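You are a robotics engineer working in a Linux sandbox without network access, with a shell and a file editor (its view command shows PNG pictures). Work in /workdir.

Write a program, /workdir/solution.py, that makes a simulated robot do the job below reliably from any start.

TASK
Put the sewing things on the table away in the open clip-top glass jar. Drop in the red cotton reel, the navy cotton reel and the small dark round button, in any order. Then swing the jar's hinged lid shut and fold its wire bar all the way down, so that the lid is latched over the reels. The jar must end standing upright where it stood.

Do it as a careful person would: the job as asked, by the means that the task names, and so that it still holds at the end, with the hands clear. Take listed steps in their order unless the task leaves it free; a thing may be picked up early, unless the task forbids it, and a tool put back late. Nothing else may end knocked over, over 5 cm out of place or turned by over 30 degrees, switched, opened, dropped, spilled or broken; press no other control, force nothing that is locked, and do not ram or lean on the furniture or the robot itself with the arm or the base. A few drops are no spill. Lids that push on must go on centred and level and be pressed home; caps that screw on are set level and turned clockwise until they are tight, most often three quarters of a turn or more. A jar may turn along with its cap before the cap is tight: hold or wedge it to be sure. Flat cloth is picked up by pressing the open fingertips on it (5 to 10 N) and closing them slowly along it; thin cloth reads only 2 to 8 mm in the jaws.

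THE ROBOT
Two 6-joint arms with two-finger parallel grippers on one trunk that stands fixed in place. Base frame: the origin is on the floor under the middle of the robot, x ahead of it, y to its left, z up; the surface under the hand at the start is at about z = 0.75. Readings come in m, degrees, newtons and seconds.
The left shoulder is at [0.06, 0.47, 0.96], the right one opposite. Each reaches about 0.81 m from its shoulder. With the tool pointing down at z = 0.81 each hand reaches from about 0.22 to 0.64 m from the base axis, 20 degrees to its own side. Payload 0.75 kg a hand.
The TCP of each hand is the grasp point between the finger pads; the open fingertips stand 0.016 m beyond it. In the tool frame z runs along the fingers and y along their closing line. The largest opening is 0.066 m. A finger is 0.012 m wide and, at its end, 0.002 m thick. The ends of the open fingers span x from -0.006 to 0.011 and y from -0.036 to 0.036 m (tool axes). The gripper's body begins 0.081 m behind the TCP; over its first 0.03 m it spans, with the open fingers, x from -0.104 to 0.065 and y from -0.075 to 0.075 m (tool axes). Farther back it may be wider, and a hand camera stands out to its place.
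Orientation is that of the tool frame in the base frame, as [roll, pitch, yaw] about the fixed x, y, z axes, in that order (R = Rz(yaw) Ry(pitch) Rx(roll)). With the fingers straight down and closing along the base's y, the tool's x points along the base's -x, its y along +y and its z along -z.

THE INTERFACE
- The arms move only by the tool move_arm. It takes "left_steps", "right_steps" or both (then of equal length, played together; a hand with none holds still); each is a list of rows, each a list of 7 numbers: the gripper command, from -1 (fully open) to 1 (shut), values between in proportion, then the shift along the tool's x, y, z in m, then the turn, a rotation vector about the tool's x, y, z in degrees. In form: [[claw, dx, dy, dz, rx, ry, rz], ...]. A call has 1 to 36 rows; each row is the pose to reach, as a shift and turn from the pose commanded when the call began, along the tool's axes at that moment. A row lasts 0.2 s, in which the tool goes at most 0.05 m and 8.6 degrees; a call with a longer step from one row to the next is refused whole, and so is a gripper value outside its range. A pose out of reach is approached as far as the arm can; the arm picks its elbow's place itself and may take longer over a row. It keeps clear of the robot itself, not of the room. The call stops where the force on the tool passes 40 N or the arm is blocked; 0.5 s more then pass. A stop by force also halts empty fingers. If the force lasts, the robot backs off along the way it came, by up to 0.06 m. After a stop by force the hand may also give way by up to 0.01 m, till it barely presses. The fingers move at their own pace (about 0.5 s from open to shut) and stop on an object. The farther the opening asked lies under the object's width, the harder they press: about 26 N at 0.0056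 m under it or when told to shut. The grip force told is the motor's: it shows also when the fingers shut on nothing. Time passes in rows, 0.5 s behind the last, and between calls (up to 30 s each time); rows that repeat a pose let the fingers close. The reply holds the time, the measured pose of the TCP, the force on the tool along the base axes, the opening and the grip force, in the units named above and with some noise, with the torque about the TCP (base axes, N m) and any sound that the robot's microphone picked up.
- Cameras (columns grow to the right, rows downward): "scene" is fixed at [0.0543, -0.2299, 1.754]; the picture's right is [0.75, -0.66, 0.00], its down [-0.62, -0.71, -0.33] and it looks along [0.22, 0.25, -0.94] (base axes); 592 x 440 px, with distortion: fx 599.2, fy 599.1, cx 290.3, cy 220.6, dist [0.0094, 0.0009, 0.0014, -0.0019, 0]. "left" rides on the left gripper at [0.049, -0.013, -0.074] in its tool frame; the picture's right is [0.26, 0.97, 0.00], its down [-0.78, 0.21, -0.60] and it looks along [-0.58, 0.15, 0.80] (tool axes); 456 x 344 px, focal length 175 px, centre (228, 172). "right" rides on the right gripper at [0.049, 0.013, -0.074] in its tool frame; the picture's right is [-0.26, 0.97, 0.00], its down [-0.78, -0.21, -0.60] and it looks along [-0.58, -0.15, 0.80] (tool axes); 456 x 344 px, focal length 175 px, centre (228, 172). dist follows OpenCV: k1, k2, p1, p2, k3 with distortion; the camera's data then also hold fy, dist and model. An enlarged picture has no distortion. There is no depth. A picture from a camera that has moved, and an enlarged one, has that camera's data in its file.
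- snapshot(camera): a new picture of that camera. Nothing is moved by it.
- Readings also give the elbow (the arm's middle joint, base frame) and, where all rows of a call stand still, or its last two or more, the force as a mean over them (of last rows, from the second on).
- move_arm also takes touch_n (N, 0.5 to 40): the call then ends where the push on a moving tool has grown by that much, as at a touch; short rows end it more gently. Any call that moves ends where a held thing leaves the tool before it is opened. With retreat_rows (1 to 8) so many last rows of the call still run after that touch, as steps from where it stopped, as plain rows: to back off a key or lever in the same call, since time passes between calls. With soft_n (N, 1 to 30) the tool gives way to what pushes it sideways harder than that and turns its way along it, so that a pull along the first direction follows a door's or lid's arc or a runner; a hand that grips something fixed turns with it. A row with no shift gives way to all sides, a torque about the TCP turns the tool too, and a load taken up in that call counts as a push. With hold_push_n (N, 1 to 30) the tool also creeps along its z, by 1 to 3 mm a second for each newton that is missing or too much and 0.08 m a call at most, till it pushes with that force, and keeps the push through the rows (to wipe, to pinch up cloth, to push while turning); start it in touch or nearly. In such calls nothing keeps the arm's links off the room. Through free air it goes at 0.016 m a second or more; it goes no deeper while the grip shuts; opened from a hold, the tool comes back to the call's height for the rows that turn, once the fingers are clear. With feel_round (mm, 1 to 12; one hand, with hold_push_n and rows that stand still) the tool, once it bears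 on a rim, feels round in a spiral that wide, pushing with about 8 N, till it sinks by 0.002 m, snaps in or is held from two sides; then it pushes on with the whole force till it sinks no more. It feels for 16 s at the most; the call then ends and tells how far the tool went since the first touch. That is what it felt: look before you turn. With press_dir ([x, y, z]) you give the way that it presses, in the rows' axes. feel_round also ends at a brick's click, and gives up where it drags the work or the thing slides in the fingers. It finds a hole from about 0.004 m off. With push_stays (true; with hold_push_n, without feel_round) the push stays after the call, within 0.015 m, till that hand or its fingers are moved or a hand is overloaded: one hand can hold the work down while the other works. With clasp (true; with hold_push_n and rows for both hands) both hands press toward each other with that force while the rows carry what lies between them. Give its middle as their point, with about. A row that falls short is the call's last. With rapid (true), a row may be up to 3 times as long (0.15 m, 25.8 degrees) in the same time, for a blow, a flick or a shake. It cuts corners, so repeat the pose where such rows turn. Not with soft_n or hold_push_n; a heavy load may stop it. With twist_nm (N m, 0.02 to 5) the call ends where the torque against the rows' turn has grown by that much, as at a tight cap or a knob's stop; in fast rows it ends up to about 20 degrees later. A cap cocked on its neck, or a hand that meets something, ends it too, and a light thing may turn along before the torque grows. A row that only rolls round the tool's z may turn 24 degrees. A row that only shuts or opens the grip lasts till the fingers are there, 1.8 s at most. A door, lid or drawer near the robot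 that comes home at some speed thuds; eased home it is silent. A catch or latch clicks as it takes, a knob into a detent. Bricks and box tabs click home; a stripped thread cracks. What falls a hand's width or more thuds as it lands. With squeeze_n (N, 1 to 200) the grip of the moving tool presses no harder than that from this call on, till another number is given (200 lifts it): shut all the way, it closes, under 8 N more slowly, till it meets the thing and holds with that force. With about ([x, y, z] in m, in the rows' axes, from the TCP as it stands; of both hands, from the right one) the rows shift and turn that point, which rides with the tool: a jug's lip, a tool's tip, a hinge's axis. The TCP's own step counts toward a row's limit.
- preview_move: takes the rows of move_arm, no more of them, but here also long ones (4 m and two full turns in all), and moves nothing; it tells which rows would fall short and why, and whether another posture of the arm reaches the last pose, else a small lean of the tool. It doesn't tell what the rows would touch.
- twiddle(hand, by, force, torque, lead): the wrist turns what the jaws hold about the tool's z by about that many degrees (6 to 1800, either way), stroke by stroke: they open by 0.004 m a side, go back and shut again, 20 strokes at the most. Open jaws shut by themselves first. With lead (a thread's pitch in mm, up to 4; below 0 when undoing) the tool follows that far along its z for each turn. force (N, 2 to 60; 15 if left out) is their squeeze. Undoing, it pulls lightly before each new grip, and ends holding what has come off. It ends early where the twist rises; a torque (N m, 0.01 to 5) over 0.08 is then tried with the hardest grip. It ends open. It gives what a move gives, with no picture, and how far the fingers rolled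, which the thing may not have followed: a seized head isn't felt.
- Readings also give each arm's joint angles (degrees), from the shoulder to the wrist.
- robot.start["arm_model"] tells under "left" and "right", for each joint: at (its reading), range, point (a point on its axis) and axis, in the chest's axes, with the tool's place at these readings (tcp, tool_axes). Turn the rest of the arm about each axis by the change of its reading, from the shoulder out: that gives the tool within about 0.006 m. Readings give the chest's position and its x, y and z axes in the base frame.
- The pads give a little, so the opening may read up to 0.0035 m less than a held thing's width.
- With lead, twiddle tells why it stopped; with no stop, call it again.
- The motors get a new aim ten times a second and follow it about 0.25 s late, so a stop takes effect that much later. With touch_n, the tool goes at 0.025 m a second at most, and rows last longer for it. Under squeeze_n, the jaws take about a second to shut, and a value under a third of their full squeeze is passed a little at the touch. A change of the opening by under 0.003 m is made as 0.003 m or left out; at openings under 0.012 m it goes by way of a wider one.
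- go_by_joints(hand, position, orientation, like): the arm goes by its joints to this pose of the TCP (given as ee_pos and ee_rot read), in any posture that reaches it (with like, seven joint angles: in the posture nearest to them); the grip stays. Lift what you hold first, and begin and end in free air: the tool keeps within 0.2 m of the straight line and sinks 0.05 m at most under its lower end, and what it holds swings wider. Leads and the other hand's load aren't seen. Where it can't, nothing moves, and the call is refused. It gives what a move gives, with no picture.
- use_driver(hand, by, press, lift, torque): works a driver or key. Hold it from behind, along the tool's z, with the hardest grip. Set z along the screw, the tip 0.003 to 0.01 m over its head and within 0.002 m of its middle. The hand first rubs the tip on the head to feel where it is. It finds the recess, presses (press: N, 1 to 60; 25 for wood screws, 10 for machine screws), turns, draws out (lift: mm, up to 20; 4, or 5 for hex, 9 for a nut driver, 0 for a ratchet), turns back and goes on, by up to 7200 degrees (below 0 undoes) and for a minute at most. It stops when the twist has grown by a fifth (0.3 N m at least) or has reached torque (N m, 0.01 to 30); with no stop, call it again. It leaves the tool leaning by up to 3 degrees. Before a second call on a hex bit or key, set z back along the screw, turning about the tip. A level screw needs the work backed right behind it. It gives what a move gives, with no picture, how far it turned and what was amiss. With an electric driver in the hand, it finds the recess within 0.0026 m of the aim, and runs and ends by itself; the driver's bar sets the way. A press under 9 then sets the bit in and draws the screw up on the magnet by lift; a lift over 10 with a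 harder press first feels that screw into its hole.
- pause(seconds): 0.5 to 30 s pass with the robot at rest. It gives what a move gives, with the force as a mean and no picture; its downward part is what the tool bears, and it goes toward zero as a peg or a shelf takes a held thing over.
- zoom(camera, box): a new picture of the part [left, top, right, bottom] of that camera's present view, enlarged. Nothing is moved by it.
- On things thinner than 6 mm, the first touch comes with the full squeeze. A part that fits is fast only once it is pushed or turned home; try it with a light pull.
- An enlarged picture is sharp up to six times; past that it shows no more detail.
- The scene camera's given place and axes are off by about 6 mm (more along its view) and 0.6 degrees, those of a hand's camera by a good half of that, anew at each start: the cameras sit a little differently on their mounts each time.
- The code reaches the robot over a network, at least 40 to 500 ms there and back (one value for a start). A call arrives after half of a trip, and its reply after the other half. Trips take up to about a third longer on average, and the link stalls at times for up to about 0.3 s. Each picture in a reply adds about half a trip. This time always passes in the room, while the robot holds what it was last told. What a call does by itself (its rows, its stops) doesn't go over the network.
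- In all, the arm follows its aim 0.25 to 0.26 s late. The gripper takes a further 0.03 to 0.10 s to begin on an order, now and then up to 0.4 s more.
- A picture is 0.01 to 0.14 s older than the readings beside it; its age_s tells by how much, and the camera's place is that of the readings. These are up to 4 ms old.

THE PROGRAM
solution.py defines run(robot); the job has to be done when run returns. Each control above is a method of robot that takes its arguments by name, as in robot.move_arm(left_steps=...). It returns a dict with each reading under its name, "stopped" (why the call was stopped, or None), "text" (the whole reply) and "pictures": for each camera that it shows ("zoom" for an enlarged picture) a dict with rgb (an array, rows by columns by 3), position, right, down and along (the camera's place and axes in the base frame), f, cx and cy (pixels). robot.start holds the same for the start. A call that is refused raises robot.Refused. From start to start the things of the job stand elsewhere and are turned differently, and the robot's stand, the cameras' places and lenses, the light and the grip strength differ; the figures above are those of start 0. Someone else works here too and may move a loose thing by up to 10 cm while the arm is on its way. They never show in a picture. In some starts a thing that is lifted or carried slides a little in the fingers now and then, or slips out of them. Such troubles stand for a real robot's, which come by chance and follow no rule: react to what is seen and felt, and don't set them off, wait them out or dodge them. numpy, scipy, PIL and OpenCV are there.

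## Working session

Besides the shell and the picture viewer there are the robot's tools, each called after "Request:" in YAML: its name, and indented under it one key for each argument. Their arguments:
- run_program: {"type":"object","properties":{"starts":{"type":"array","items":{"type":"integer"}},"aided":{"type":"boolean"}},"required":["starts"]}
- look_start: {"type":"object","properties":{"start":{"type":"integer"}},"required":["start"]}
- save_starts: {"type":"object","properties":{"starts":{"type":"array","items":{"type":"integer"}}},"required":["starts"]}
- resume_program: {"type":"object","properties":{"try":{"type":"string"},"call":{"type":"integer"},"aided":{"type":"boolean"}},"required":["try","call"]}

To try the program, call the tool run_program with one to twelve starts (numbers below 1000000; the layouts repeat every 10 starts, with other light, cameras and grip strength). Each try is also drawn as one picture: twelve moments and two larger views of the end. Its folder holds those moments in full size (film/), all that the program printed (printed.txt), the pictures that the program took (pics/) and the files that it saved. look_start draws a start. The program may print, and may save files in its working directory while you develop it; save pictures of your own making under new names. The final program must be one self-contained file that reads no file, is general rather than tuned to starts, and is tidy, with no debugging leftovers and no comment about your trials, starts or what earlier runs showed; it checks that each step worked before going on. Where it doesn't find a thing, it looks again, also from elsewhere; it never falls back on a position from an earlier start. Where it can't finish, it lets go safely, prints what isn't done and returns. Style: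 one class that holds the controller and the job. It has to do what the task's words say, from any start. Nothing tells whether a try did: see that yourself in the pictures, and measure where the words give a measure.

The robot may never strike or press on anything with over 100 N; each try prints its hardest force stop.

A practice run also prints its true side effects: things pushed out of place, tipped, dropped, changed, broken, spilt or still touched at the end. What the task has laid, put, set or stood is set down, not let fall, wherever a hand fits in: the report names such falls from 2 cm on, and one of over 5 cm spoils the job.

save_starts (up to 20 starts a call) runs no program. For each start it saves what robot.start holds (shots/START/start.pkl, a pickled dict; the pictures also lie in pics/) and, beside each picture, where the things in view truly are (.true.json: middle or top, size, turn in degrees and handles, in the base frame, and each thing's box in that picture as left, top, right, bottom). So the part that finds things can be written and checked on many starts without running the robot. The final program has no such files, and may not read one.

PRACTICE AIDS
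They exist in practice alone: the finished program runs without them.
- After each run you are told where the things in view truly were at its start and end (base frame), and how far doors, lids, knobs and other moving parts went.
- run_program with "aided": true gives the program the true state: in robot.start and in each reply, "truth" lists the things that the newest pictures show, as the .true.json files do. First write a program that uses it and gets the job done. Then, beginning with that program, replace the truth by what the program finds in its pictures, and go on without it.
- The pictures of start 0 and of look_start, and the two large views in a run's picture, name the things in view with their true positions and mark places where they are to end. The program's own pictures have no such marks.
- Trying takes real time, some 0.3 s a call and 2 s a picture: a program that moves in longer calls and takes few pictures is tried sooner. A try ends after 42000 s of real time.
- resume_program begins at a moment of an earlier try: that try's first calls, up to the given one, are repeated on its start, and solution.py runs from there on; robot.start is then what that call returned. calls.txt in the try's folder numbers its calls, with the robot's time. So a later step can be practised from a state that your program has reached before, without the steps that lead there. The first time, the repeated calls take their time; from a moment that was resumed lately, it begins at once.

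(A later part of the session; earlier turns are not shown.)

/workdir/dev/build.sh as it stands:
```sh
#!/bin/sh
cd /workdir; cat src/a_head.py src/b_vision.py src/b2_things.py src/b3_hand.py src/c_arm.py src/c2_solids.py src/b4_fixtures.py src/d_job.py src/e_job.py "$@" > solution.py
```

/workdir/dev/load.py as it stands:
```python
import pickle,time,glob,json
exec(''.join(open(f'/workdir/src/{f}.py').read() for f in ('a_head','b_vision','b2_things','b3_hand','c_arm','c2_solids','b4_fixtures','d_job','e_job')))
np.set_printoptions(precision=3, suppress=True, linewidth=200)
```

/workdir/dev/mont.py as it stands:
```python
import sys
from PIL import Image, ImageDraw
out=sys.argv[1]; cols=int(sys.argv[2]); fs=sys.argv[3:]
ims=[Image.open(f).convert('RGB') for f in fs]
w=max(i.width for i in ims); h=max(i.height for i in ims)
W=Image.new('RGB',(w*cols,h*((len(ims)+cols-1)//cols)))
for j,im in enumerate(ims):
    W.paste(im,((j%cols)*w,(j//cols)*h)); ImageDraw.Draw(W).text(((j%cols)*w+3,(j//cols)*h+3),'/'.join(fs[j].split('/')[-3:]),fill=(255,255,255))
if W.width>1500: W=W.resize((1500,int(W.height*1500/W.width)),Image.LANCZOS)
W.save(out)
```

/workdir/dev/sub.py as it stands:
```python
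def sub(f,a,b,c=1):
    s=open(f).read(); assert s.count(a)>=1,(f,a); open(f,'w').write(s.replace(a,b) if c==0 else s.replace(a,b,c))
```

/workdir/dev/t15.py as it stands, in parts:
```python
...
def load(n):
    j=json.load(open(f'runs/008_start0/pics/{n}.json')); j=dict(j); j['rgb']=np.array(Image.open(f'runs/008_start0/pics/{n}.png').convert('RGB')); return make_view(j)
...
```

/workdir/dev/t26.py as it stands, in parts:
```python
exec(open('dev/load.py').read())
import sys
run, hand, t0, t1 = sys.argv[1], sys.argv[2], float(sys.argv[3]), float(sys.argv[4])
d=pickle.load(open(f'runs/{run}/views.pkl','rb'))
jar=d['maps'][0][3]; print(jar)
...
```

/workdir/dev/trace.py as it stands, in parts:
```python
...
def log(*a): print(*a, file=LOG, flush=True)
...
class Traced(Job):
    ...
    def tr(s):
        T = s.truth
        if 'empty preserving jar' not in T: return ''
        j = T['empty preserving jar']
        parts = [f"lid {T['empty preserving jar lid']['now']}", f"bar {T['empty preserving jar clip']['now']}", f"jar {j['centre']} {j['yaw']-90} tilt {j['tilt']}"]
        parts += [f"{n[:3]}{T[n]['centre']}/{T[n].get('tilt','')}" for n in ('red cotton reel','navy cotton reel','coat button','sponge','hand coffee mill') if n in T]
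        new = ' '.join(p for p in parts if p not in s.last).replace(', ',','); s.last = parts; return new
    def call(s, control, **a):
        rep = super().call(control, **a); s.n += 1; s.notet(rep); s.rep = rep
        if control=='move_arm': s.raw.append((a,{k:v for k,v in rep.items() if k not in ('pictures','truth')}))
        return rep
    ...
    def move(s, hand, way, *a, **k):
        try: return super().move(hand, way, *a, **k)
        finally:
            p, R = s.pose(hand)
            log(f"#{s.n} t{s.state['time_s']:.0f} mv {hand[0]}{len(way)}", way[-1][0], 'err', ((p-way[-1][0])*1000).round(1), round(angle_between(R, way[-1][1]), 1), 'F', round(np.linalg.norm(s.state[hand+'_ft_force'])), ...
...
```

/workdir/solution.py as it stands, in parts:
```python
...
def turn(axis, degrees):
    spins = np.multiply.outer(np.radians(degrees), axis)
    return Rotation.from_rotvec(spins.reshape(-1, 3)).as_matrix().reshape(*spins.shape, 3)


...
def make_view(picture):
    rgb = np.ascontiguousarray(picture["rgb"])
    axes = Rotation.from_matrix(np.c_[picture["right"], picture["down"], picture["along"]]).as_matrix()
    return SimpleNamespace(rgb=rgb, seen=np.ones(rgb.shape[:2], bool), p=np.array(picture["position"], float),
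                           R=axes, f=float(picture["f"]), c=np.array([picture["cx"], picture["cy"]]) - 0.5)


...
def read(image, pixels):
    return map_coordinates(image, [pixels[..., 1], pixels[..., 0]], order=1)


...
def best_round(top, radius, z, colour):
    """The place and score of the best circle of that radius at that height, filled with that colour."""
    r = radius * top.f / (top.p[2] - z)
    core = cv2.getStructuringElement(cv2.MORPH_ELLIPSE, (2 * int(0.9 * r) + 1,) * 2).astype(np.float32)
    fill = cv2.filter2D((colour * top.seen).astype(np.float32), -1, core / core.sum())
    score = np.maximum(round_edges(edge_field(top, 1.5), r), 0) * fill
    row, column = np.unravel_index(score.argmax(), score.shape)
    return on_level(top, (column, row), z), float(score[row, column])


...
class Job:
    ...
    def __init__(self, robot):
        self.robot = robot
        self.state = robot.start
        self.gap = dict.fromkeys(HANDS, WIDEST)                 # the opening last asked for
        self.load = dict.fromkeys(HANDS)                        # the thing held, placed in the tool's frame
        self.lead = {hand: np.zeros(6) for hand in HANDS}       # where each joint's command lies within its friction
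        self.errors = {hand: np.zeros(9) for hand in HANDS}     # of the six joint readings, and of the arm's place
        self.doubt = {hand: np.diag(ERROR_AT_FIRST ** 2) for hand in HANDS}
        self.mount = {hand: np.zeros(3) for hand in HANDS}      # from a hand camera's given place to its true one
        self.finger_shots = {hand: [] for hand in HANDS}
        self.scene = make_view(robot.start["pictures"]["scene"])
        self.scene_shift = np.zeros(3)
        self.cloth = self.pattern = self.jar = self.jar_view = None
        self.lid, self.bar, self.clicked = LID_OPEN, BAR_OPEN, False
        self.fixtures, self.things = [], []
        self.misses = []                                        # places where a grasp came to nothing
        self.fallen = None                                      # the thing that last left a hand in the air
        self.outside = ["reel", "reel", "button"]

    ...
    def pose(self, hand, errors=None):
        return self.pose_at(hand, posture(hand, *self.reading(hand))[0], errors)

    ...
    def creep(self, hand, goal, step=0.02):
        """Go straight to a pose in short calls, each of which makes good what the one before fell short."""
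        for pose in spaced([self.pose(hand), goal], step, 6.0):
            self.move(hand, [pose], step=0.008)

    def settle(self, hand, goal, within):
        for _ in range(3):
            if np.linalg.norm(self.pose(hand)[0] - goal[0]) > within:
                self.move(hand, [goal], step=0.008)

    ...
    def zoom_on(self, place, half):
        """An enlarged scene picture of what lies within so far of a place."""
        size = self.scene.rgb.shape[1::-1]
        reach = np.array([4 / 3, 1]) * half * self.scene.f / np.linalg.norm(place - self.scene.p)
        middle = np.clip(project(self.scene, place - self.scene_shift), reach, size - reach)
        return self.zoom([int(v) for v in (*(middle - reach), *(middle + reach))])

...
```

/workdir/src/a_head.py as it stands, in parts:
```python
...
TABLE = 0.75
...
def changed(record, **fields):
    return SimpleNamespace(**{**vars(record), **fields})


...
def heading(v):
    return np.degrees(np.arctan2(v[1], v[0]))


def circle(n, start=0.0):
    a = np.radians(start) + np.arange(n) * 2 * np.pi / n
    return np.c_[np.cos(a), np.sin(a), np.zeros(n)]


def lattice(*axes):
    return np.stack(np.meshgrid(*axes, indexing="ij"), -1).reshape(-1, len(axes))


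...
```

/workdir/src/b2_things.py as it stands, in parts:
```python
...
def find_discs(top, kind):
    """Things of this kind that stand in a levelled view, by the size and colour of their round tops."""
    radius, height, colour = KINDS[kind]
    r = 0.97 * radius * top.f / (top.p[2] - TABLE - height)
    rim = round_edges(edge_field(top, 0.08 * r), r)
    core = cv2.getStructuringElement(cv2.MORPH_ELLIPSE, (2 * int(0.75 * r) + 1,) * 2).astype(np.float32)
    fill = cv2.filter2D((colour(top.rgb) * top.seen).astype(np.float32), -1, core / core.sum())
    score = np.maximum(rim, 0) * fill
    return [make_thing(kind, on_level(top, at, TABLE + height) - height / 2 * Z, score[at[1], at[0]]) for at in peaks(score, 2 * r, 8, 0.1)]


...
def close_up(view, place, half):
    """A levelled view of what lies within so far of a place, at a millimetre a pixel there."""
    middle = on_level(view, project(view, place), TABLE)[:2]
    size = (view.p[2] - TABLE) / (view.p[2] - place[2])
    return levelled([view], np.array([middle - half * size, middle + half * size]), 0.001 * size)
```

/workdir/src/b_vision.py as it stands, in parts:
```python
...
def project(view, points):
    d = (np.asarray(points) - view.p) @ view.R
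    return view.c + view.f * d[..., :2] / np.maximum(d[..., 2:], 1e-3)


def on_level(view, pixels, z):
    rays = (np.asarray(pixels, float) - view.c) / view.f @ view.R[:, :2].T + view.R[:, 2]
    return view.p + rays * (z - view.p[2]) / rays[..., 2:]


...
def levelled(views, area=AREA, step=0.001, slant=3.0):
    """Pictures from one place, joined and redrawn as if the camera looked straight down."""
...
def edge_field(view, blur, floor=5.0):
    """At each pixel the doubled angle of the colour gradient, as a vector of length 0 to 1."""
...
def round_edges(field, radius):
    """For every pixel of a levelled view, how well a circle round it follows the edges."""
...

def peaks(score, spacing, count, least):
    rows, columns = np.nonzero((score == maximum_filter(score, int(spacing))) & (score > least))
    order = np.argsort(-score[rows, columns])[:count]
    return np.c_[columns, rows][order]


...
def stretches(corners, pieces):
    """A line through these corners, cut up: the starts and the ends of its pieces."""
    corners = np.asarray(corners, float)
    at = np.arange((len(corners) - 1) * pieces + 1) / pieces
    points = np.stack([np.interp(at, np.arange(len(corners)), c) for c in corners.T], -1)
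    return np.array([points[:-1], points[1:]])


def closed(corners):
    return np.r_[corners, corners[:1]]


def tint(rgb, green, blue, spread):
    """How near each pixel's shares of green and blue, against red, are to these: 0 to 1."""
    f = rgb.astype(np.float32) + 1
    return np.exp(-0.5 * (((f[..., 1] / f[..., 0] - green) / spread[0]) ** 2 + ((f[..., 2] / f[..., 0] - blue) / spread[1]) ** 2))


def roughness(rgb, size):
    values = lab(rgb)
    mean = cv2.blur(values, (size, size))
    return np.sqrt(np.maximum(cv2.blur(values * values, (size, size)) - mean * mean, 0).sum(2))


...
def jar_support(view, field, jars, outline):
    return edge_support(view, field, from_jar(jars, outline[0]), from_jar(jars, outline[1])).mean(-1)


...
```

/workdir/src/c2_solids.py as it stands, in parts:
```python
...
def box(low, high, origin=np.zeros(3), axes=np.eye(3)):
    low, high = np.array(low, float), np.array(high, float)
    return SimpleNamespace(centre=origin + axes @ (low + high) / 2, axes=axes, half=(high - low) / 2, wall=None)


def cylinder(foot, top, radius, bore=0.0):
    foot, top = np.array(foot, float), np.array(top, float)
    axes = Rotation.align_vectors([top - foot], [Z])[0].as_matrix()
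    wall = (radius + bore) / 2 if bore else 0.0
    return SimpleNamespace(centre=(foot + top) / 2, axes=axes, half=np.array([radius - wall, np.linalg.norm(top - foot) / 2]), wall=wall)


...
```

```bash
cd /workdir && sed -n '256,262p' runs/016_start34/calls.txt | cut -c1-200; cat > dev/e6.py <<'E'


class Experiment(Traced):
    def run(s):
        h = 'right'
        s.errors[h] = np.array([-1.8, -0.9, 1.3, 3.2, -1.2, 0.2, -.0099, -.0068, .001]); s.gap[h] = 0.
        s.call('zoom', camera='right', box=[150, 100, 310, 220])
        s.zoom_on(np.array([0.41, -0.045, 0.86]), 0.05)
        u = turn(Z, -36) @ X
        p, R = s.pose(h); log('at', p, s.tr())
        for dz in (-0.004, 0.004):
            s.creep(h, (p + 0.012 * u, R)); s.creep(h, (p + 0.012 * u + dz * Z, R)); s.settle(h, (p + 0.012 * u + dz * Z, R), .001)
            for k in np.arange(0.006, -0.004, -0.0015):
                s.move(h, [(p + k * u + dz * Z, R)])
                if s.clicked: break
            s.call('zoom', camera='right', box=[150, 100, 310, 220])
            if s.clicked: break
            p = p - 0.003 * u
E
dev/build.sh dev/trace.py dev/e6.py; python3 - <<'E'
import re
s=open('/workdir/solution.py').read()
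s=s.replace('self.scene = make_view(robot.start["pictures"]["scene"])','self.scene = make_view(robot.snapshot(camera="scene")["pictures"]["scene"])')
open('/workdir/solution.py','w').write(s)
E
```

```text
256 443.2 s move_arm
257 443.6 s snapshot
258 445.4 s move_arm
259 446.7 s move_arm
260 447.7 s move_arm
261 448.8 s move_arm
262 449.9 s move_arm
```

Request:
resume_program:
  try: "016_start34"
  call: 260
  aided: true

```text
start 34: the program ran to its end; ended at 460 s after 13 calls; force stops 0; side effects: none; picture: runs/017_start34/film.png
truly, at the start (base frame, m): red cotton reel middle [0.213, 0.151, 0.767], turned 43.0 degrees; empty preserving jar middle [0.374, -0.011, 0.82], turned 54.0 degrees; navy cotton reel middle [0.409, -0.224, 0.767], turned 48.0 degrees; coat button middle [0.242, 0.067, 0.752], turned 150.0 degrees; empty preserving jar lid middle [0.31, 0.035, 0.932], turned to 115.0 degrees (shut 0.0, open 115.0); empty preserving jar clip middle [0.431, -0.052, 0.888], turned to 110.0 degrees (shut 0.0, open 110.0); coffee mill crank middle [0.6, 0.157, 0.944], turned to -0.0 degrees (shut 0.0, open 360.0); sponge middle [0.43, 0.3, 0.766]; hand coffee mill middle [0.6, 0.1, 0.833], turned 0.0 degrees
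truly, at the end (base frame, m): red cotton reel middle [0.437, 0.23, 0.767], turned -87.0 degrees; empty preserving jar middle [0.37, -0.007, 0.82], turned 54.0 degrees; navy cotton reel middle [0.306, -0.257, 0.764], turned -4.0 degrees; coat button middle [0.242, 0.067, 0.752], turned 150.0 degrees; empty preserving jar lid middle [0.37, -0.007, 0.899], turned to -0.0 degrees (shut 0.0, open 115.0); empty preserving jar clip middle [0.413, -0.039, 0.858], turned to 0.2 degrees (shut 0.0, open 110.0); coffee mill drawer middle [0.6, 0.075, 0.792], turned 0.0 degrees; hand coffee mill middle [0.6, 0.1, 0.833], turned 0.0 degrees; coffee mill crank middle [0.6, 0.157, 0.944], turned to -0.0 degrees (shut 0.0, open 360.0); sponge middle [0.43, 0.3, 0.766]; walnut middle [0.6, 0.275, 0.769], turned 0.0 degrees; teaspoon middle [0.791, -0.01, 0.754], turned -10.0 degrees; walnut dish middle [0.6, 0.3, 0.768], turned -90.0 degrees; walnut middle [0.578, 0.312, 0.769], turned -120.0 degrees; walnut middle [0.622, 0.312, 0.769], turned 120.0 degrees
truly, parts that move: empty preserving jar lid turns from 0 (shut) to 115 (open) degrees: 115 at the start, -0 to 115 on the way, -0 at the end; empty preserving jar clip turns from 0 (shut) to 110 (open) degrees: 110 at the start, 0.2 to 110 on the way, 0.2 at the end; coffee mill crank turns from 0 (shut) to 360 (open) degrees: -0 at the start, -0 to -0 on the way, -0 at the end; nutcracker lever turns from 0 (shut) to 85 (open) degrees: 85 at the start, 85 to 85 on the way, 85 at the end
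```

```bash
cd /workdir && cut -c1-170 runs/017_start34/log.txt; ls runs/017_start34/pics; python3 dev/mont.py tmp/m.png 3 runs/017_start34/pics/*zoom.png
```

```text
at [ 0.4238 -0.0656  0.8527] lid -0.0 bar 6.6 jar [0.37,-0.007,0.82] -36.0 tilt 0 red[0.437,0.23,0.767]/0 nav[0.306,-0.257,0.764]/90 coa[0.242,0.067,0.752]/0 spo[0.43,0.3
#3 t451 mv r1 [ 0.4335 -0.0726  0.8527] err [-3.8  4.9  8.5] 0.8 F 17 gap 0.0 bar 6.9 
#4 t452 mv r1 [ 0.4335 -0.0726  0.8487] err [ 0.9 -0.2  3.1] 0.8 F 6 gap 0.0  
#5 t453 mv r1 [ 0.4335 -0.0726  0.8487] err [ 0.6 -0.1  0.8] 0.2 F 21 gap 0.0  
#6 t454 mv r1 [ 0.4286 -0.0691  0.8487] err [-0.5 -0.2 -1.2] 0.5 F 22 gap 0.0  
#7 t455 mv r1 [ 0.4274 -0.0682  0.8487] err [-1.2  0.1 -3. ] 0.4 F 25 gap 0.0  
#8 t456 mv r1 [ 0.4262 -0.0673  0.8487] err [-0.2  0.1  0. ] 0.3 F 26 gap 0.0  
#9 t457 mv r1 [ 0.425  -0.0664  0.8487] err [ 0.9 -1.  -0.1] 0.2 F 25 gap 0.0  
#10 t458 mv r1 [ 0.4238 -0.0656  0.8487] err [ 0.9 -0.3  0.1] 0.3 F 24 gap 0.0  
#11 t459 mv r1 [ 0.4226 -0.0647  0.8487] err [-0.8  0.3  0.2] 0.5 F 18 gap 0.0 bar 0.2 HEARD:click
END 12 calls lid -0.0 bar 0.2 jar [0.37,-0.007,0.82] -36.0 tilt 0 red[0.437,0.23,0.767]/0 nav[0.306,-0.257,0.764]/90 coa[0.242,0.067,0.752]/0 spo[0.43,0.3,0.766]/ han[0.6
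303_scene.json
303_scene.png
304_zoom.json
304_zoom.png
305_zoom.json
305_zoom.png
315_zoom.json
315_zoom.png
```

View /workdir/tmp/m.png

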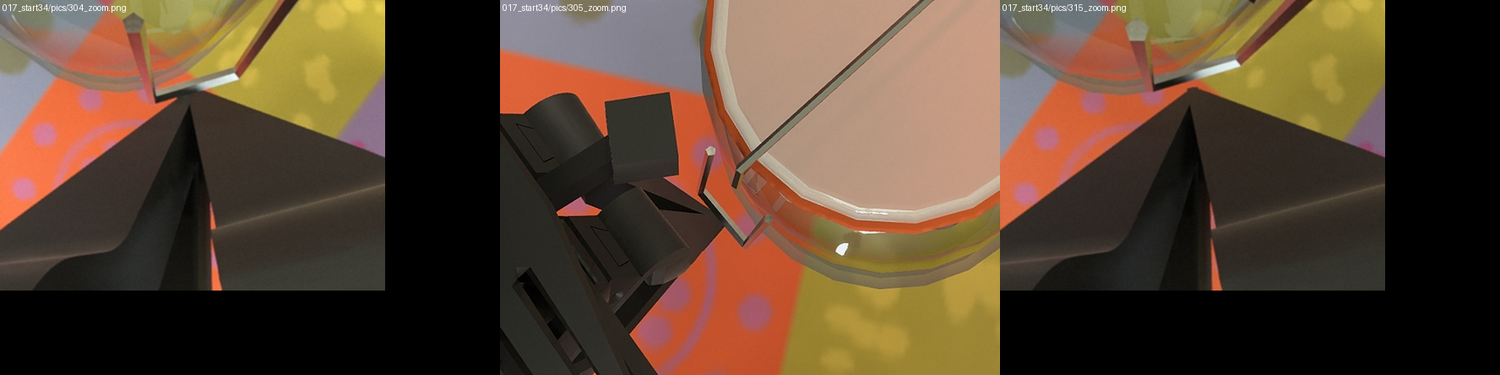

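```bash
cd /workdir && cat > dev/e6.py <<'E'


class Experiment(Traced):
    def run(s):
        h = 'right'
        s.errors[h] = np.array([-1.8, -0.9, 1.3, 3.2, -1.2, 0.2, -.0099, -.0068, .001]); s.gap[h] = 0.
        u = turn(Z, -36) @ X
        p, R = s.pose(h); log('at', p, s.tr())
        j0 = np.array(s.truth['empty preserving jar']['centre'])
        for dz in (0.003, 0.0, -0.002, -0.004):
            p1 = p + np.array(s.truth['empty preserving jar']['centre']) - j0
            s.creep(h, (p1 + 0.012 * u, R)); s.creep(h, (p1 + 0.012 * u + dz * Z, R)); s.settle(h, (p1 + 0.012 * u + dz * Z, R), .001)
            for k in np.arange(0.006, -0.005, -0.001):
                s.move(h, [(p1 + k * u + dz * Z, R)])
                if s.clicked: break
            s.call('zoom', camera='right', box=[180, 110, 280, 185])
            if s.clicked: break
E
cat > dev/rbuild.sh <<'E'
#!/bin/sh
# build for resume_program (robot.start has no scene picture there)
cd /workdir; dev/build.sh "$@"; sed -i 's/make_view(robot.start\["pictures"\]\["scene"\])/make_view(robot.snapshot(camera="scene")["pictures"]["scene"])/' solution.py
E
chmod +x dev/rbuild.sh; dev/rbuild.sh dev/trace.py dev/e6.py
```

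```text
(no output)
```

Request:
resume_program:
  try: "016_start34"
  call: 260
  aided: true

```text
start 34: the program ran to its end; ended at 460 s after 12 calls; force stops 0; side effects: none; picture: runs/018_start34/film.png
truly, at the start (base frame, m): red cotton reel middle [0.213, 0.151, 0.767], turned 43.0 degrees; empty preserving jar middle [0.374, -0.011, 0.82], turned 54.0 degrees; navy cotton reel middle [0.409, -0.224, 0.767], turned 48.0 degrees; coat button middle [0.242, 0.067, 0.752], turned 150.0 degrees; empty preserving jar lid middle [0.31, 0.035, 0.932], turned to 115.0 degrees (shut 0.0, open 115.0); empty preserving jar clip middle [0.431, -0.052, 0.888], turned to 110.0 degrees (shut 0.0, open 110.0); coffee mill crank middle [0.6, 0.157, 0.944], turned to -0.0 degrees (shut 0.0, open 360.0); sponge middle [0.43, 0.3, 0.766]; hand coffee mill middle [0.6, 0.1, 0.833], turned 0.0 degrees
truly, at the end (base frame, m): red cotton reel middle [0.437, 0.23, 0.767], turned -87.0 degrees; empty preserving jar middle [0.369, -0.007, 0.82], turned 54.0 degrees; navy cotton reel middle [0.306, -0.257, 0.764], turned -4.0 degrees; coat button middle [0.242, 0.067, 0.752], turned 150.0 degrees; empty preserving jar lid middle [0.369, -0.007, 0.899], turned to -0.0 degrees (shut 0.0, open 115.0); empty preserving jar clip middle [0.413, -0.039, 0.858], turned to 0.2 degrees (shut 0.0, open 110.0); coffee mill drawer middle [0.6, 0.075, 0.792], turned 0.0 degrees; hand coffee mill middle [0.6, 0.1, 0.833], turned 0.0 degrees; sponge middle [0.43, 0.3, 0.766]
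truly, parts that move: empty preserving jar lid turns from 0 (shut) to 115 (open) degrees: 115 at the start, -0 to 115 on the way, -0 at the end; empty preserving jar clip turns from 0 (shut) to 110 (open) degrees: 110 at the start, 0.2 to 110 on the way, 0.2 at the end; coffee mill crank turns from 0 (shut) to 360 (open) degrees: -0 at the start, -0 to -0 on the way, -0 at the end
```

```bash
cd /workdir && cut -c1-150 runs/018_start34/log.txt; python3 dev/mont.py tmp/m.png 3 runs/018_start34/pics/*zoom.png
```

```text
at [ 0.4238 -0.0656  0.8527] lid -0.0 bar 6.6 jar [0.37,-0.007,0.82] -36.0 tilt 0 red[0.437,0.23,0.767]/0 nav[0.306,-0.257,0.764]/90 coa[0.242,0.067,0
#1 t450 mv r1 [ 0.4335 -0.0726  0.8527] err [-3.9  4.8  8. ] 0.7 F 16 gap 0.0 bar 6.8 jar [0.369,-0.007,0.82] -36.0 tilt 0 
#2 t450 mv r1 [ 0.4335 -0.0726  0.8557] err [2.3 1.4 5. ] 1.1 F 4 gap 0.0  
#3 t452 mv r1 [ 0.4335 -0.0726  0.8557] err [ 0.2 -0.8 -0.4] 0.3 F 5 gap 0.0  
#4 t453 mv r1 [ 0.4286 -0.0691  0.8557] err [-1.1 -1.1 -3.8] 0.6 F 21 gap 0.0  
#5 t454 mv r1 [ 0.4278 -0.0685  0.8557] err [-0.3 -0.7 -1.5] 0.2 F 21 gap 0.0  
#6 t455 mv r1 [ 0.427  -0.0679  0.8557] err [ 0.3 -0.1 -0.2] 0.4 F 9 gap 0.0  
#7 t456 mv r1 [ 0.4262 -0.0673  0.8557] err [0.2 0.7 0.7] 0.4 F 26 gap 0.0  
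#8 t457 mv r1 [ 0.4254 -0.0667  0.8557] err [-1.4 -0.3 -1. ] 0.1 F 18 gap 0.0  
#9 t458 mv r1 [ 0.4246 -0.0662  0.8557] err [0.8 0.8 1.8] 0.3 F 11 gap 0.0  
#10 t459 mv r1 [ 0.4238 -0.0656  0.8557] err [ 0.3 -0.1 -0.1] 0.2 F 13 gap 0.0 bar 0.2 HEARD:click
END 11 calls lid -0.0 bar 0.2 jar [0.369,-0.007,0.82] -36.0 tilt 0 red[0.437,0.23,0.767]/0 nav[0.306,-0.257,0.764]/90 coa[0.242,0.067,0.752]/0 spo[0.4
```

View /workdir/tmp/m.png

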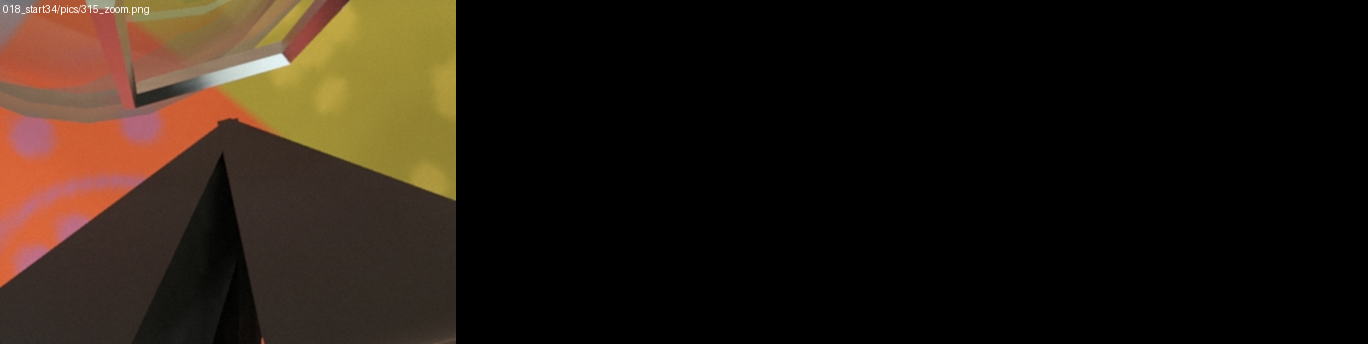

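```bash
cd /workdir
cat > dev/t27.py <<'E'
exec(open('dev/load.py').read())
data=[]
for run in ['015_start37','016_start30','016_start32','016_start34','016_start35']:
    d=pickle.load(open(f'runs/{run}/views.pkl','rb'))
    def lying(T): return [(n,t) for n,t in T.items() if 'reel' in n and t.get('tilt',0)>80 and t['centre'][2]<.77]
    done=set()
    for n,top,T,jar in d['maps']:
        rgb=cv2.imdecode(top.rgb,1); top=changed(top,rgb=rgb,seen=rgb.max(2)>4)
        off=jar[:2]-np.array(T['empty preserving jar']['centre'][:2])
        for name,t in lying(T):
            if (name,tuple(t['centre'])) in done: continue
            done.add((name,tuple(t['centre'])))
            data.append((run,'map',top,name,np.array(t['centre'])+[*off,0],t))
    k=0
    for n,hand,v,pose,jar,lid,bar,T in d['views']:
        if jar is None: continue
        off=jar[:2]-np.array(T['empty preserving jar']['centre'][:2])
        for name,t in lying(T):
            c=np.array(t['centre'])+[*off,0]; uv=project(v,c)
            if np.linalg.norm(c-v.p)<.25 and 10<uv[0]<446 and 10<uv[1]<334 and v.seen[int(uv[1]),int(uv[0])]:
                data.append((run,f'h{n}',v,name,c,t))
pickle.dump(data,open('tmp/lying.pkl','wb'))
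tiles=[]
for run,k,v,name,c,t in data:
    cu=close_up(v,c,.045); im=cv2.resize(cu.rgb,(180,180),interpolation=cv2.INTER_CUBIC)
    cv2.putText(im,f"{run[-2:]} {k} {t['yaw']:.0f} {np.linalg.norm(c-v.p):.2f}",(2,12),0,.4,(255,255,255)); tiles.append(im)
print(len(tiles),data[0][-1])
while len(tiles)%8: tiles.append(tiles[0]*0)
cv2.imwrite('tmp/m.png',np.vstack([np.hstack(tiles[i:i+8]) for i in range(0,len(tiles),8)])[...,::-1])
E
python3 dev/t27.py
```

```text
18 {'name': 'red cotton reel', 'centre': [0.403, -0.109, 0.764], 'size': [0.028, 0.028, 0.034], 'yaw': 35.0, 'tilt': 90, 'foot_top_z': [0.746, 0.782]}
```

View /workdir/tmp/m.png

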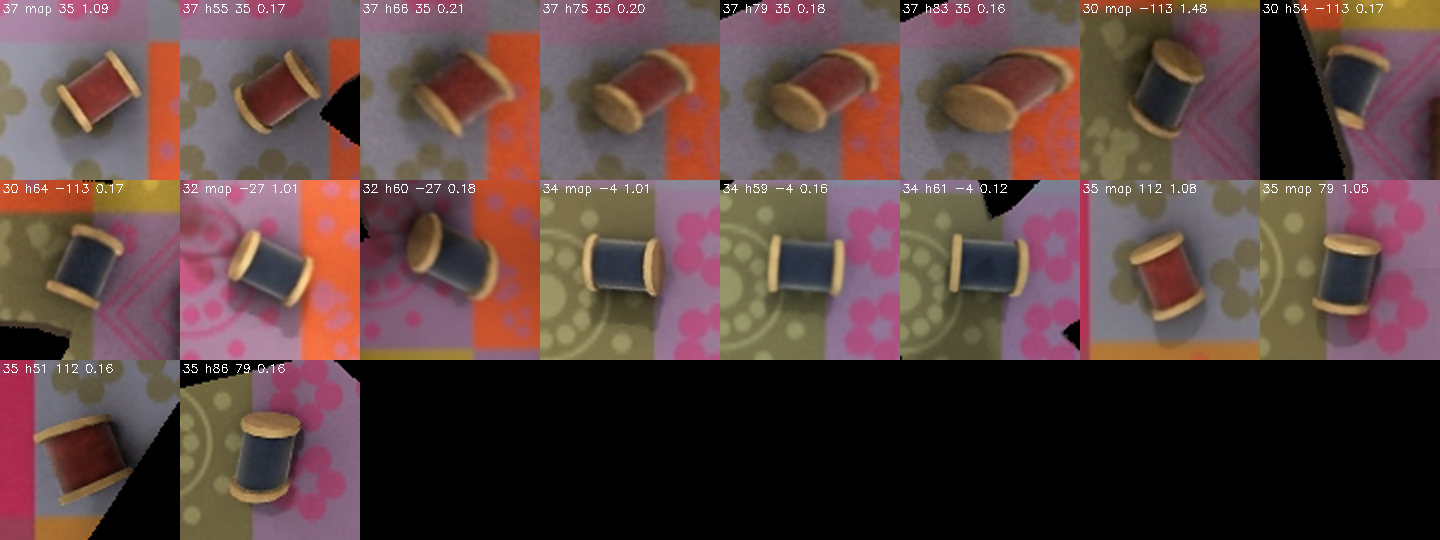

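```bash
cd /workdir && cat > dev/t28.py <<'E'
exec(open('dev/load.py').read())
ims=[]
for run in ['015_start33','016_start31','016_start34']:
    d=pickle.load(open(f'runs/{run}/views.pkl','rb'))
    top=d['maps'][0][1]; rgb=cv2.imdecode(top.rgb,1)
    row=[cv2.resize(rgb[::-1,::-1],(465,344))]
    for n,hand,v,pose,jar,lid,bar,T in d['views'][:2]: row.append(v.rgb)
    ims.append(np.hstack(row))
cv2.imwrite('tmp/m.png',np.vstack(ims)[...,::-1])
E
python3 dev/t28.py; grep -h -m2 LOOK runs/015*/log.txt runs/016*/log.txt | cut -c1-120
```

```text
#17 LOOK left  change [10.5 10.   1.7] 3.4 errors [ 1.7  0.1 -0.5 -2.3  2.7 -0.  12.3 -0.3  3.5] 
#21 LOOK right  change [9.5 8.3 3.4] 3.0 errors [ 0.9  0.3 -0.4 -3.5 -0.9  1.3  4.3  8.5  1.4] 
#17 LOOK left FAILED change [0. 0. 0.] 0.0 errors [0. 0. 0. 0. 0. 0. 0. 0. 0.] 
#22 LOOK right FAILED change [0. 0. 0.] 0.0 errors [0. 0. 0. 0. 0. 0. 0. 0. 0.] 
#17 LOOK left  change [ -9.5 -13.9  -2.7] 2.2 errors [-1.1  0.1  0.1 -1.3  0.3  0.6 -1.4 -2.2 -0.2] 
#22 LOOK right  change [-11.  -16.7   3.8] 2.1 errors [ -0.6  -0.9   0.2  -0.7   0.5   1.5 -11.1  -7.4  -1.7] 
#17 LOOK left FAILED change [0. 0. 0.] 0.0 errors [0. 0. 0. 0. 0. 0. 0. 0. 0.] 
#21 LOOK right FAILED change [0. 0. 0.] 0.0 errors [0. 0. 0. 0. 0. 0. 0. 0. 0.] 
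#17 LOOK left  change [2.8 1.8 0. ] 3.8 errors [-0.5  0.1  0.1  2.8 -1.1  1.5 -2.1 -0.2 -0.9] 
#22 LOOK right  change [5.5 2.6 6.2] 3.3 errors [ 0.1 -0.1 -0.7  0.   1.6 -3.1  9.4  3.6  3.4] 
#17 LOOK left FAILED change [0. 0. 0.] 0.0 errors [0. 0. 0. 0. 0. 0. 0. 0. 0.] 
#21 LOOK right FAILED change [0. 0. 0.] 0.0 errors [0. 0. 0. 0. 0. 0. 0. 0. 0.] 
#17 LOOK left  change [-5.9 -1.3  4.6] 3.5 errors [-1.  -0.4 -0.   3.4 -0.6 -3.7 -7.7 -3.1 -0.7] 
#21 LOOK right  change [-3.2 -3.   2.1] 2.5 errors [-0.7 -0.3 -0.1  2.7  1.2 -0.8  1.8 -3.   0.9] 
```

View /workdir/tmp/m.png

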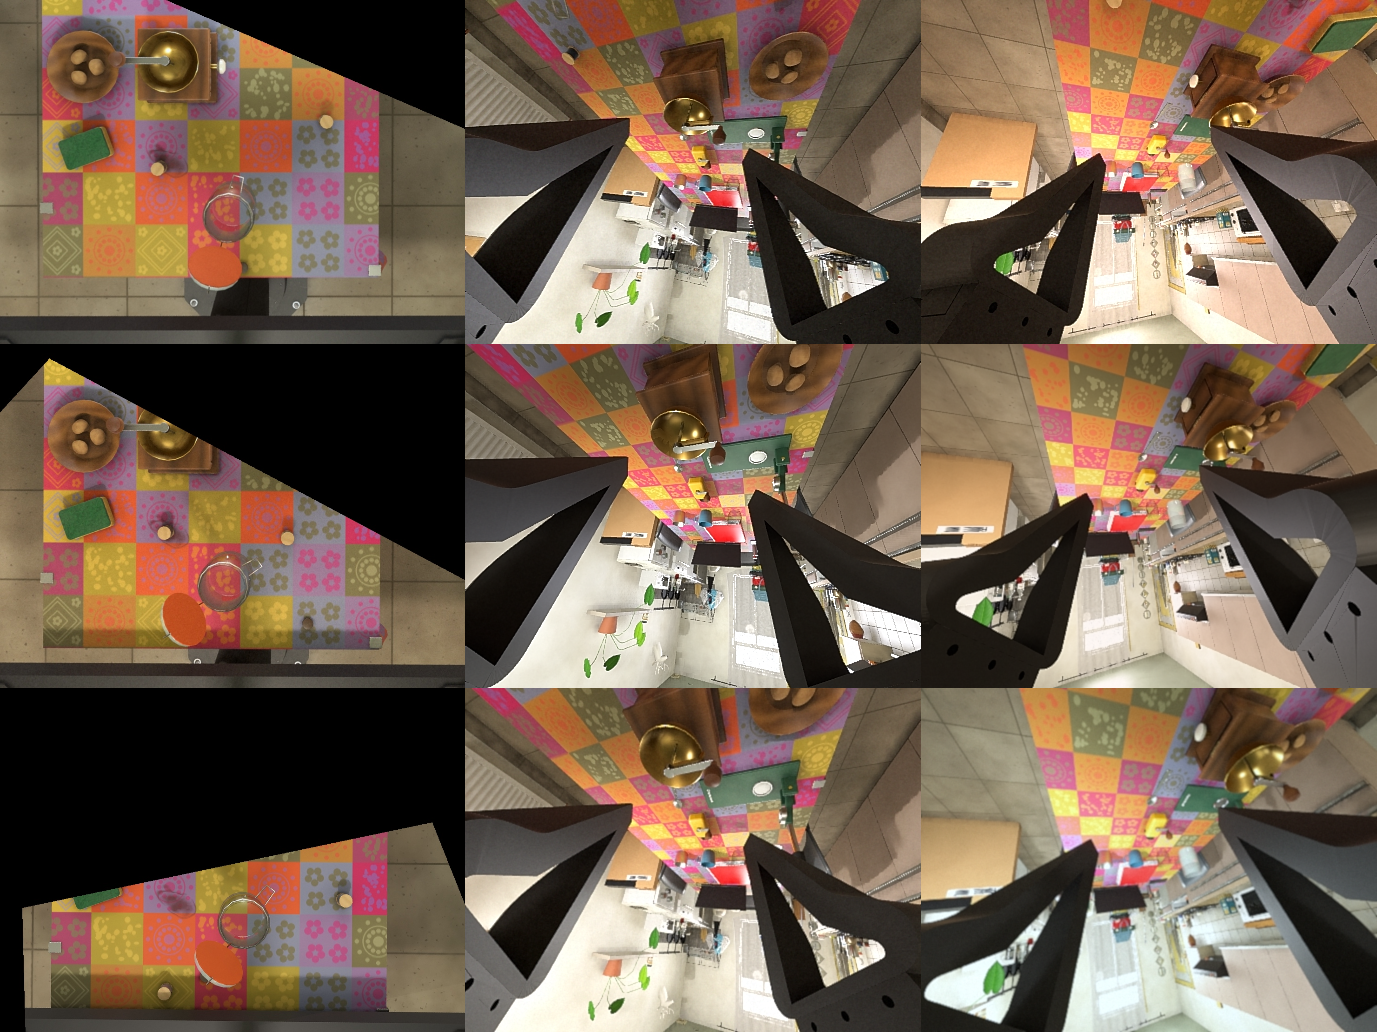

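```bash
cd /workdir && cat > src/b4_fixtures.py <<'E'
# ---------------------------------------------------------------- finding what else stands on the table

def at_level(view, z):
    """A levelled view of the table's far half, at a millimetre a pixel at that height."""
    return close_up(view, np.array([0.62, 0.05, z]), 0.36)


def best_round(top, radius, z, colour):
    """The place and score of the best circle of that radius at that height, filled with that colour."""
    r = radius * top.f / (top.p[2] - z)
    score = np.maximum(round_edges(edge_field(top, 1.5), r), 0) * disc_mean(colour * top.seen, 0.9 * r)
    row, column = np.unravel_index(score.argmax(), score.shape)
    return on_level(top, (column, row), z), float(score[row, column])


def find_mill(view):
    """The coffee mill, by the brass bowl on its square box: a score and its solids."""
    top = at_level(view, TABLE + 0.153)
    (x, y, _), score = best_round(top, 0.054, TABLE + 0.153, tint(top.rgb, 0.72, 0.30, (0.14, 0.16)) * (roughness(top.rgb, 5) > 2))
    foot = np.array([x, y, 0])
    square = stretches(closed(0.070 * np.sqrt(2) * circle(4, 45)) + (TABLE + 0.096) * Z, 20)
    turns = lattice([x], [y], [0.0], np.arange(0, 90, 1.5))
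    yaw = turns[jar_support(top, edge_field(top, 2.0), turns, square).argmax(), 3]
    spokes = circle(36)
    arm = foot + (TABLE + 0.175) * Z + spokes[:, None] * np.linspace(0.012, 0.045, 10)[:, None]
    crank = spokes[read(top.rgb.min(2) / (top.rgb.max(2) + 10.0), project(top, arm)).mean(1).argmax()]
    sides = circle(4, yaw)
    drawer = sides[(sides @ crank).argmin()]
    return score, [box([-0.076, -0.076, TABLE], [0.076, 0.076, TABLE + 0.098], foot, turn(Z, yaw)),
                   cylinder(foot + TABLE * Z, foot + (TABLE + 0.155) * Z, 0.056),
                   cylinder(foot + (TABLE + 0.175) * Z, foot + 0.075 * crank + (TABLE + 0.175) * Z, 0.016),
                   cylinder(*(foot + 0.075 * crank + np.outer([TABLE + 0.17, TABLE + 0.218], Z)), 0.018),
                   cylinder(*(foot + (TABLE + 0.042) * Z + np.outer([0.07, 0.102], drawer)), 0.016)]


def find_dish(view):
    """The wooden dish of walnuts: a score and its solid."""
    top = at_level(view, TABLE + 0.036)
    rim, score = best_round(top, 0.074, TABLE + 0.036, tint(top.rgb, 0.64, 0.38, (0.10, 0.14)))
    return score, [cylinder([rim[0], rim[1], TABLE], rim + 0.003 * Z, 0.077)]


def find_green_things(top):
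    """The sponge and its like in a levelled view, as low boxes."""
    rgb = top.rgb.astype(np.float32)
    green = cv2.morphologyEx((rgb[..., 1] > 1.15 * rgb[..., 0] + 3).astype(np.uint8), cv2.MORPH_OPEN, np.ones((9, 9)))
    solids = []
    for contour in cv2.findContours(green, cv2.RETR_EXTERNAL, cv2.CHAIN_APPROX_SIMPLE)[0]:
        corners = on_level(top, cv2.boxPoints(cv2.minAreaRect(contour)), TABLE + 0.032)
        length, width = np.linalg.norm(corners[[1, 3]] - corners[0], axis=1) / 2 + 0.004
        if min(length, width) > 0.015:
            solids.append(box([-length, -width, -0.032], [length, width, 0.002], corners.mean(0), turn(Z, heading(corners[1] - corners[0]))))
    return solids


E
python3 - <<'E'
exec(open('dev/sub.py').read())
sub('src/b_vision.py','''def peaks(''','''def disc_mean(image, radius):
    disc = cv2.getStructuringElement(cv2.MORPH_ELLIPSE, (2 * int(radius) + 1,) * 2).astype(np.float32)
    return cv2.filter2D(image.astype(np.float32), -1, disc / disc.sum())


def peaks(''')
sub('src/b2_things.py','''    core = cv2.getStructuringElement(cv2.MORPH_ELLIPSE, (2 * int(0.75 * r) + 1,) * 2).astype(np.float32)
    fill = cv2.filter2D((colour(top.rgb) * top.seen).astype(np.float32), -1, core / core.sum())
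    score = np.maximum(rim, 0) * fill
''','''    score = np.maximum(rim, 0) * disc_mean(colour(top.rgb) * top.seen, 0.75 * r)
''')
E
cat > dev/t29.py <<'E'
exec(open('dev/load.py').read())
ims=[]
for run in sorted(glob.glob('runs/015*')+glob.glob('runs/016*')):
    d=pickle.load(open(f'{run}/views.pkl','rb'))
    top=d['maps'][0][1]; rgb=cv2.imdecode(top.rgb,1); top=changed(top,rgb=rgb,seen=rgb.max(2)>4)
    T=d['views'][-1][-1]; off=np.r_[d['maps'][0][3][:2]-d['maps'][0][2]['empty preserving jar']['centre'][:2],0]
    print(run, T.get('hand coffee mill',{}).get('centre'),T.get('walnut dish',{}).get('centre'),T['sponge']['centre'])
    for name,v in [('map',top)]+[(x[1],x[2]) for x in d['views'][:2]]:
        m,M=find_mill(v); s,D=find_dish(v); G=find_green_things(levelled([v],slant=1.3))
        print(f'   {name:5s} mill {m:.2f}',M[1].centre[:2]-off[:2],f'yaw {heading(M[0].axes[:,0]):.0f} crank {heading(M[3].centre-M[1].centre):.0f} dish {s:.2f}',D[0].centre[:2]-off[:2],[(g.centre[:2]-off[:2],g.half[:2]) for g in G if g.centre[0]<.7])
E
python3 dev/t29.py | sed 's/array//g'
```

```text
runs/015_start33 [0.7, 0.1, 0.833] [0.7, 0.3, 0.768] [0.53, 0.3, 0.766]
   map   mill 0.38 [0.702 0.1  ] yaw 0 crank 90 dish 0.38 [0.703 0.302] [(([0.533, 0.301]), ([0.051, 0.036]))]
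   left  mill 0.28 [0.622 0.282] yaw 2 crank 0 dish 0.38 [0.702 0.302] []
   right mill 0.19 [0.699 0.095] yaw 87 crank -150 dish 0.24 [0.704 0.303] []
runs/015_start37 [0.6, 0.15, 0.833] [0.6, 0.35, 0.768] [0.43, 0.35, 0.766]
   map   mill 0.30 [0.597 0.151] yaw 0 crank 90 dish 0.34 [0.598 0.349] [(([0.43 , 0.349]), ([0.051, 0.036]))]
   left  mill 0.38 [0.595 0.138] yaw 6 crank 80 dish 0.17 [0.667 0.1  ] []
   right mill 0.12 [0.581 0.082] yaw 10 crank 90 dish 0.12 [0.595 0.07 ] []
runs/016_start30 [0.6, 0.05, 0.833] [0.6, 0.25, 0.768] [0.43, 0.25, 0.766]
   map   mill 0.44 [0.597 0.048] yaw 0 crank 80 dish 0.50 [0.598 0.246] [(([0.428, 0.247]), ([0.051, 0.037]))]
   left  mill 0.24 [0.594 0.051] yaw 88 crank 80 dish 0.14 [0.598 0.246] []
   right mill 0.28 [0.598 0.047] yaw 0 crank 90 dish 0.15 [0.598 0.245] []
runs/016_start31 [0.65, 0.1, 0.833] [0.65, 0.3, 0.768] [0.48, 0.3, 0.766]
   map   mill 0.26 [0.629 0.251] yaw 20 crank 160 dish 0.43 [0.655 0.3  ] [(([0.484, 0.3  ]), ([0.051, 0.036]))]
   left  mill 0.26 [0.653 0.089] yaw 0 crank 80 dish 0.22 [0.651 0.288] []
   right mill 0.15 [0.636 0.052] yaw 86 crank 90 dish 0.12 [0.726 0.172] []
runs/016_start32 [0.6, 0.05, 0.833] [0.6, 0.25, 0.768] [0.43, 0.25, 0.766]
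   map   mill 0.12 [ 0.412 -0.026] yaw 80 crank 40 dish 0.09 [0.556 0.057] [(([0.428, 0.249]), ([0.051, 0.036]))]
   left  mill 0.27 [0.597 0.053] yaw 0 crank 90 dish 0.15 [ 0.68  -0.025] []
   right mill 0.25 [0.6   0.053] yaw 2 crank 90 dish 0.11 [0.605 0.03 ] []
runs/016_start34 [0.6, 0.1, 0.833] [0.6, 0.3, 0.768] [0.43, 0.3, 0.766]
   map   mill 0.08 [0.356 0.213] yaw 2 crank -140 dish 0.03 [0.311 0.229] [(([0.412, 0.29 ]), ([0.051, 0.018]))]
   left  mill 0.32 [0.607 0.108] yaw 3 crank 90 dish 0.16 [0.689 0.048] []
   right mill 0.14 [0.588 0.076] yaw 7 crank 90 dish 0.09 [0.596 0.06 ] []
runs/016_start35 [0.6, 0.1, 0.833] [0.6, 0.3, 0.768] [0.43, 0.3, 0.766]
   map   mill 0.43 [0.6   0.099] yaw 0 crank 90 dish 0.47 [0.599 0.3  ] [(([0.424, 0.313]), ([0.036, 0.036]))]
   left  mill 0.31 [0.599 0.101] yaw 0 crank 90 dish 0.13 [0.682 0.044] []
   right mill 0.23 [0.6   0.099] yaw 0 crank 90 dish 0.10 [0.592 0.078] []
```

```bash
cd /workdir && cat > dev/t30.py <<'E'
exec(open('dev/load.py').read())
def st(v,c,r,z):
    pts=np.array([c[0],c[1],z])+np.vstack([k*r*circle(24) for k in (.3,.5,.7,.85)]); uv=project(v,pts)
    ok=read(v.seen.astype(float),uv)>.99
    if ok.mean()<.5: return '-'
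    col=np.stack([read(v.rgb[...,k].astype(float),uv[ok]) for k in range(3)],1)+1
    f=lambda a:'%.2f/%.2f/%.2f'%tuple(np.percentile(a,[15,50,85]))
    return f'R {np.median(col[:,0]):3.0f} g {f(col[:,1]/col[:,0])} b {f(col[:,2]/col[:,0])}'
for run in sorted(glob.glob('runs/015*')+glob.glob('runs/016*')):
    d=pickle.load(open(f'{run}/views.pkl','rb'))
    top=d['maps'][0][1]; rgb=cv2.imdecode(top.rgb,1); top=changed(top,rgb=rgb,seen=rgb.max(2)>4)
    T=d['views'][-1][-1]; off=np.r_[d['maps'][0][3][:2]-d['maps'][0][2]['empty preserving jar']['centre'][:2],0]
    for name,v in [('map',top)]+[(x[1],x[2]) for x in d['views'][:2]]:
        print(run[-2:],f'{name:5s}','mill',st(v,T['hand coffee mill']['centre']+off,.054,.903),'  dish',st(v,T['walnut dish']['centre']+off,.074,.786))
E
python3 dev/t30.py
```

```text
33 map   mill R 105 g 0.67/0.78/0.84 b 0.16/0.31/0.42   dish R 110 g 0.67/0.70/0.76 b 0.36/0.42/0.48
33 left  mill R  89 g 0.69/0.75/0.84 b 0.22/0.28/0.53   dish R  95 g 0.64/0.68/0.72 b 0.33/0.40/0.45
33 right mill R 154 g 0.67/0.71/0.83 b 0.22/0.30/0.51   dish R 131 g 0.61/0.64/0.70 b 0.31/0.38/0.45
37 map   mill R 121 g 0.67/0.76/0.83 b 0.19/0.31/0.40   dish R 135 g 0.66/0.70/0.75 b 0.36/0.42/0.47
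37 left  mill R  99 g 0.69/0.76/0.99 b 0.22/0.33/0.86   dish -
37 right mill R 140 g 0.80/0.83/0.84 b 0.57/0.67/0.70   dish R 136 g 0.81/0.82/0.83 b 0.64/0.66/0.68
30 map   mill R 121 g 0.69/0.74/0.90 b 0.22/0.31/0.57   dish R 150 g 0.66/0.69/0.74 b 0.36/0.41/0.46
30 left  mill R 121 g 0.71/0.77/0.95 b 0.26/0.35/0.76   dish R 119 g 0.65/0.68/0.71 b 0.34/0.39/0.44
30 right mill R 162 g 0.73/0.77/0.86 b 0.28/0.35/0.56   dish R 151 g 0.68/0.72/0.75 b 0.38/0.45/0.54
31 map   mill R 111 g 0.67/0.76/0.83 b 0.19/0.31/0.51   dish R 117 g 0.65/0.68/0.73 b 0.34/0.40/0.45
31 left  mill R  96 g 0.71/0.78/0.90 b 0.24/0.32/0.68   dish R 105 g 0.66/0.69/0.73 b 0.36/0.42/0.49
31 right mill R 130 g 0.74/0.82/0.85 b 0.31/0.49/0.69   dish R 125 g 0.68/0.80/0.82 b 0.42/0.63/0.66
32 map   mill -   dish -
32 left  mill R 122 g 0.72/0.77/0.98 b 0.27/0.33/0.86   dish R 133 g 0.66/0.69/0.73 b 0.35/0.41/0.47
32 right mill R 131 g 0.72/0.77/0.85 b 0.26/0.34/0.54   dish R 124 g 0.68/0.72/0.76 b 0.36/0.44/0.52
34 map   mill -   dish -
34 left  mill R 100 g 0.68/0.74/0.83 b 0.24/0.31/0.56   dish -
34 right mill R 134 g 0.81/0.85/0.94 b 0.37/0.45/0.78   dish R 123 g 0.75/0.82/0.89 b 0.46/0.64/0.76
35 map   mill R 100 g 0.67/0.75/0.84 b 0.19/0.29/0.47   dish R 103 g 0.66/0.69/0.73 b 0.35/0.41/0.45
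35 left  mill R  94 g 0.73/0.78/0.94 b 0.26/0.33/0.76   dish R 105 g 0.66/0.70/0.74 b 0.34/0.43/0.49
35 right mill R 141 g 0.74/0.78/0.85 b 0.30/0.36/0.53   dish R 128 g 0.68/0.74/0.78 b 0.35/0.44/0.55
```

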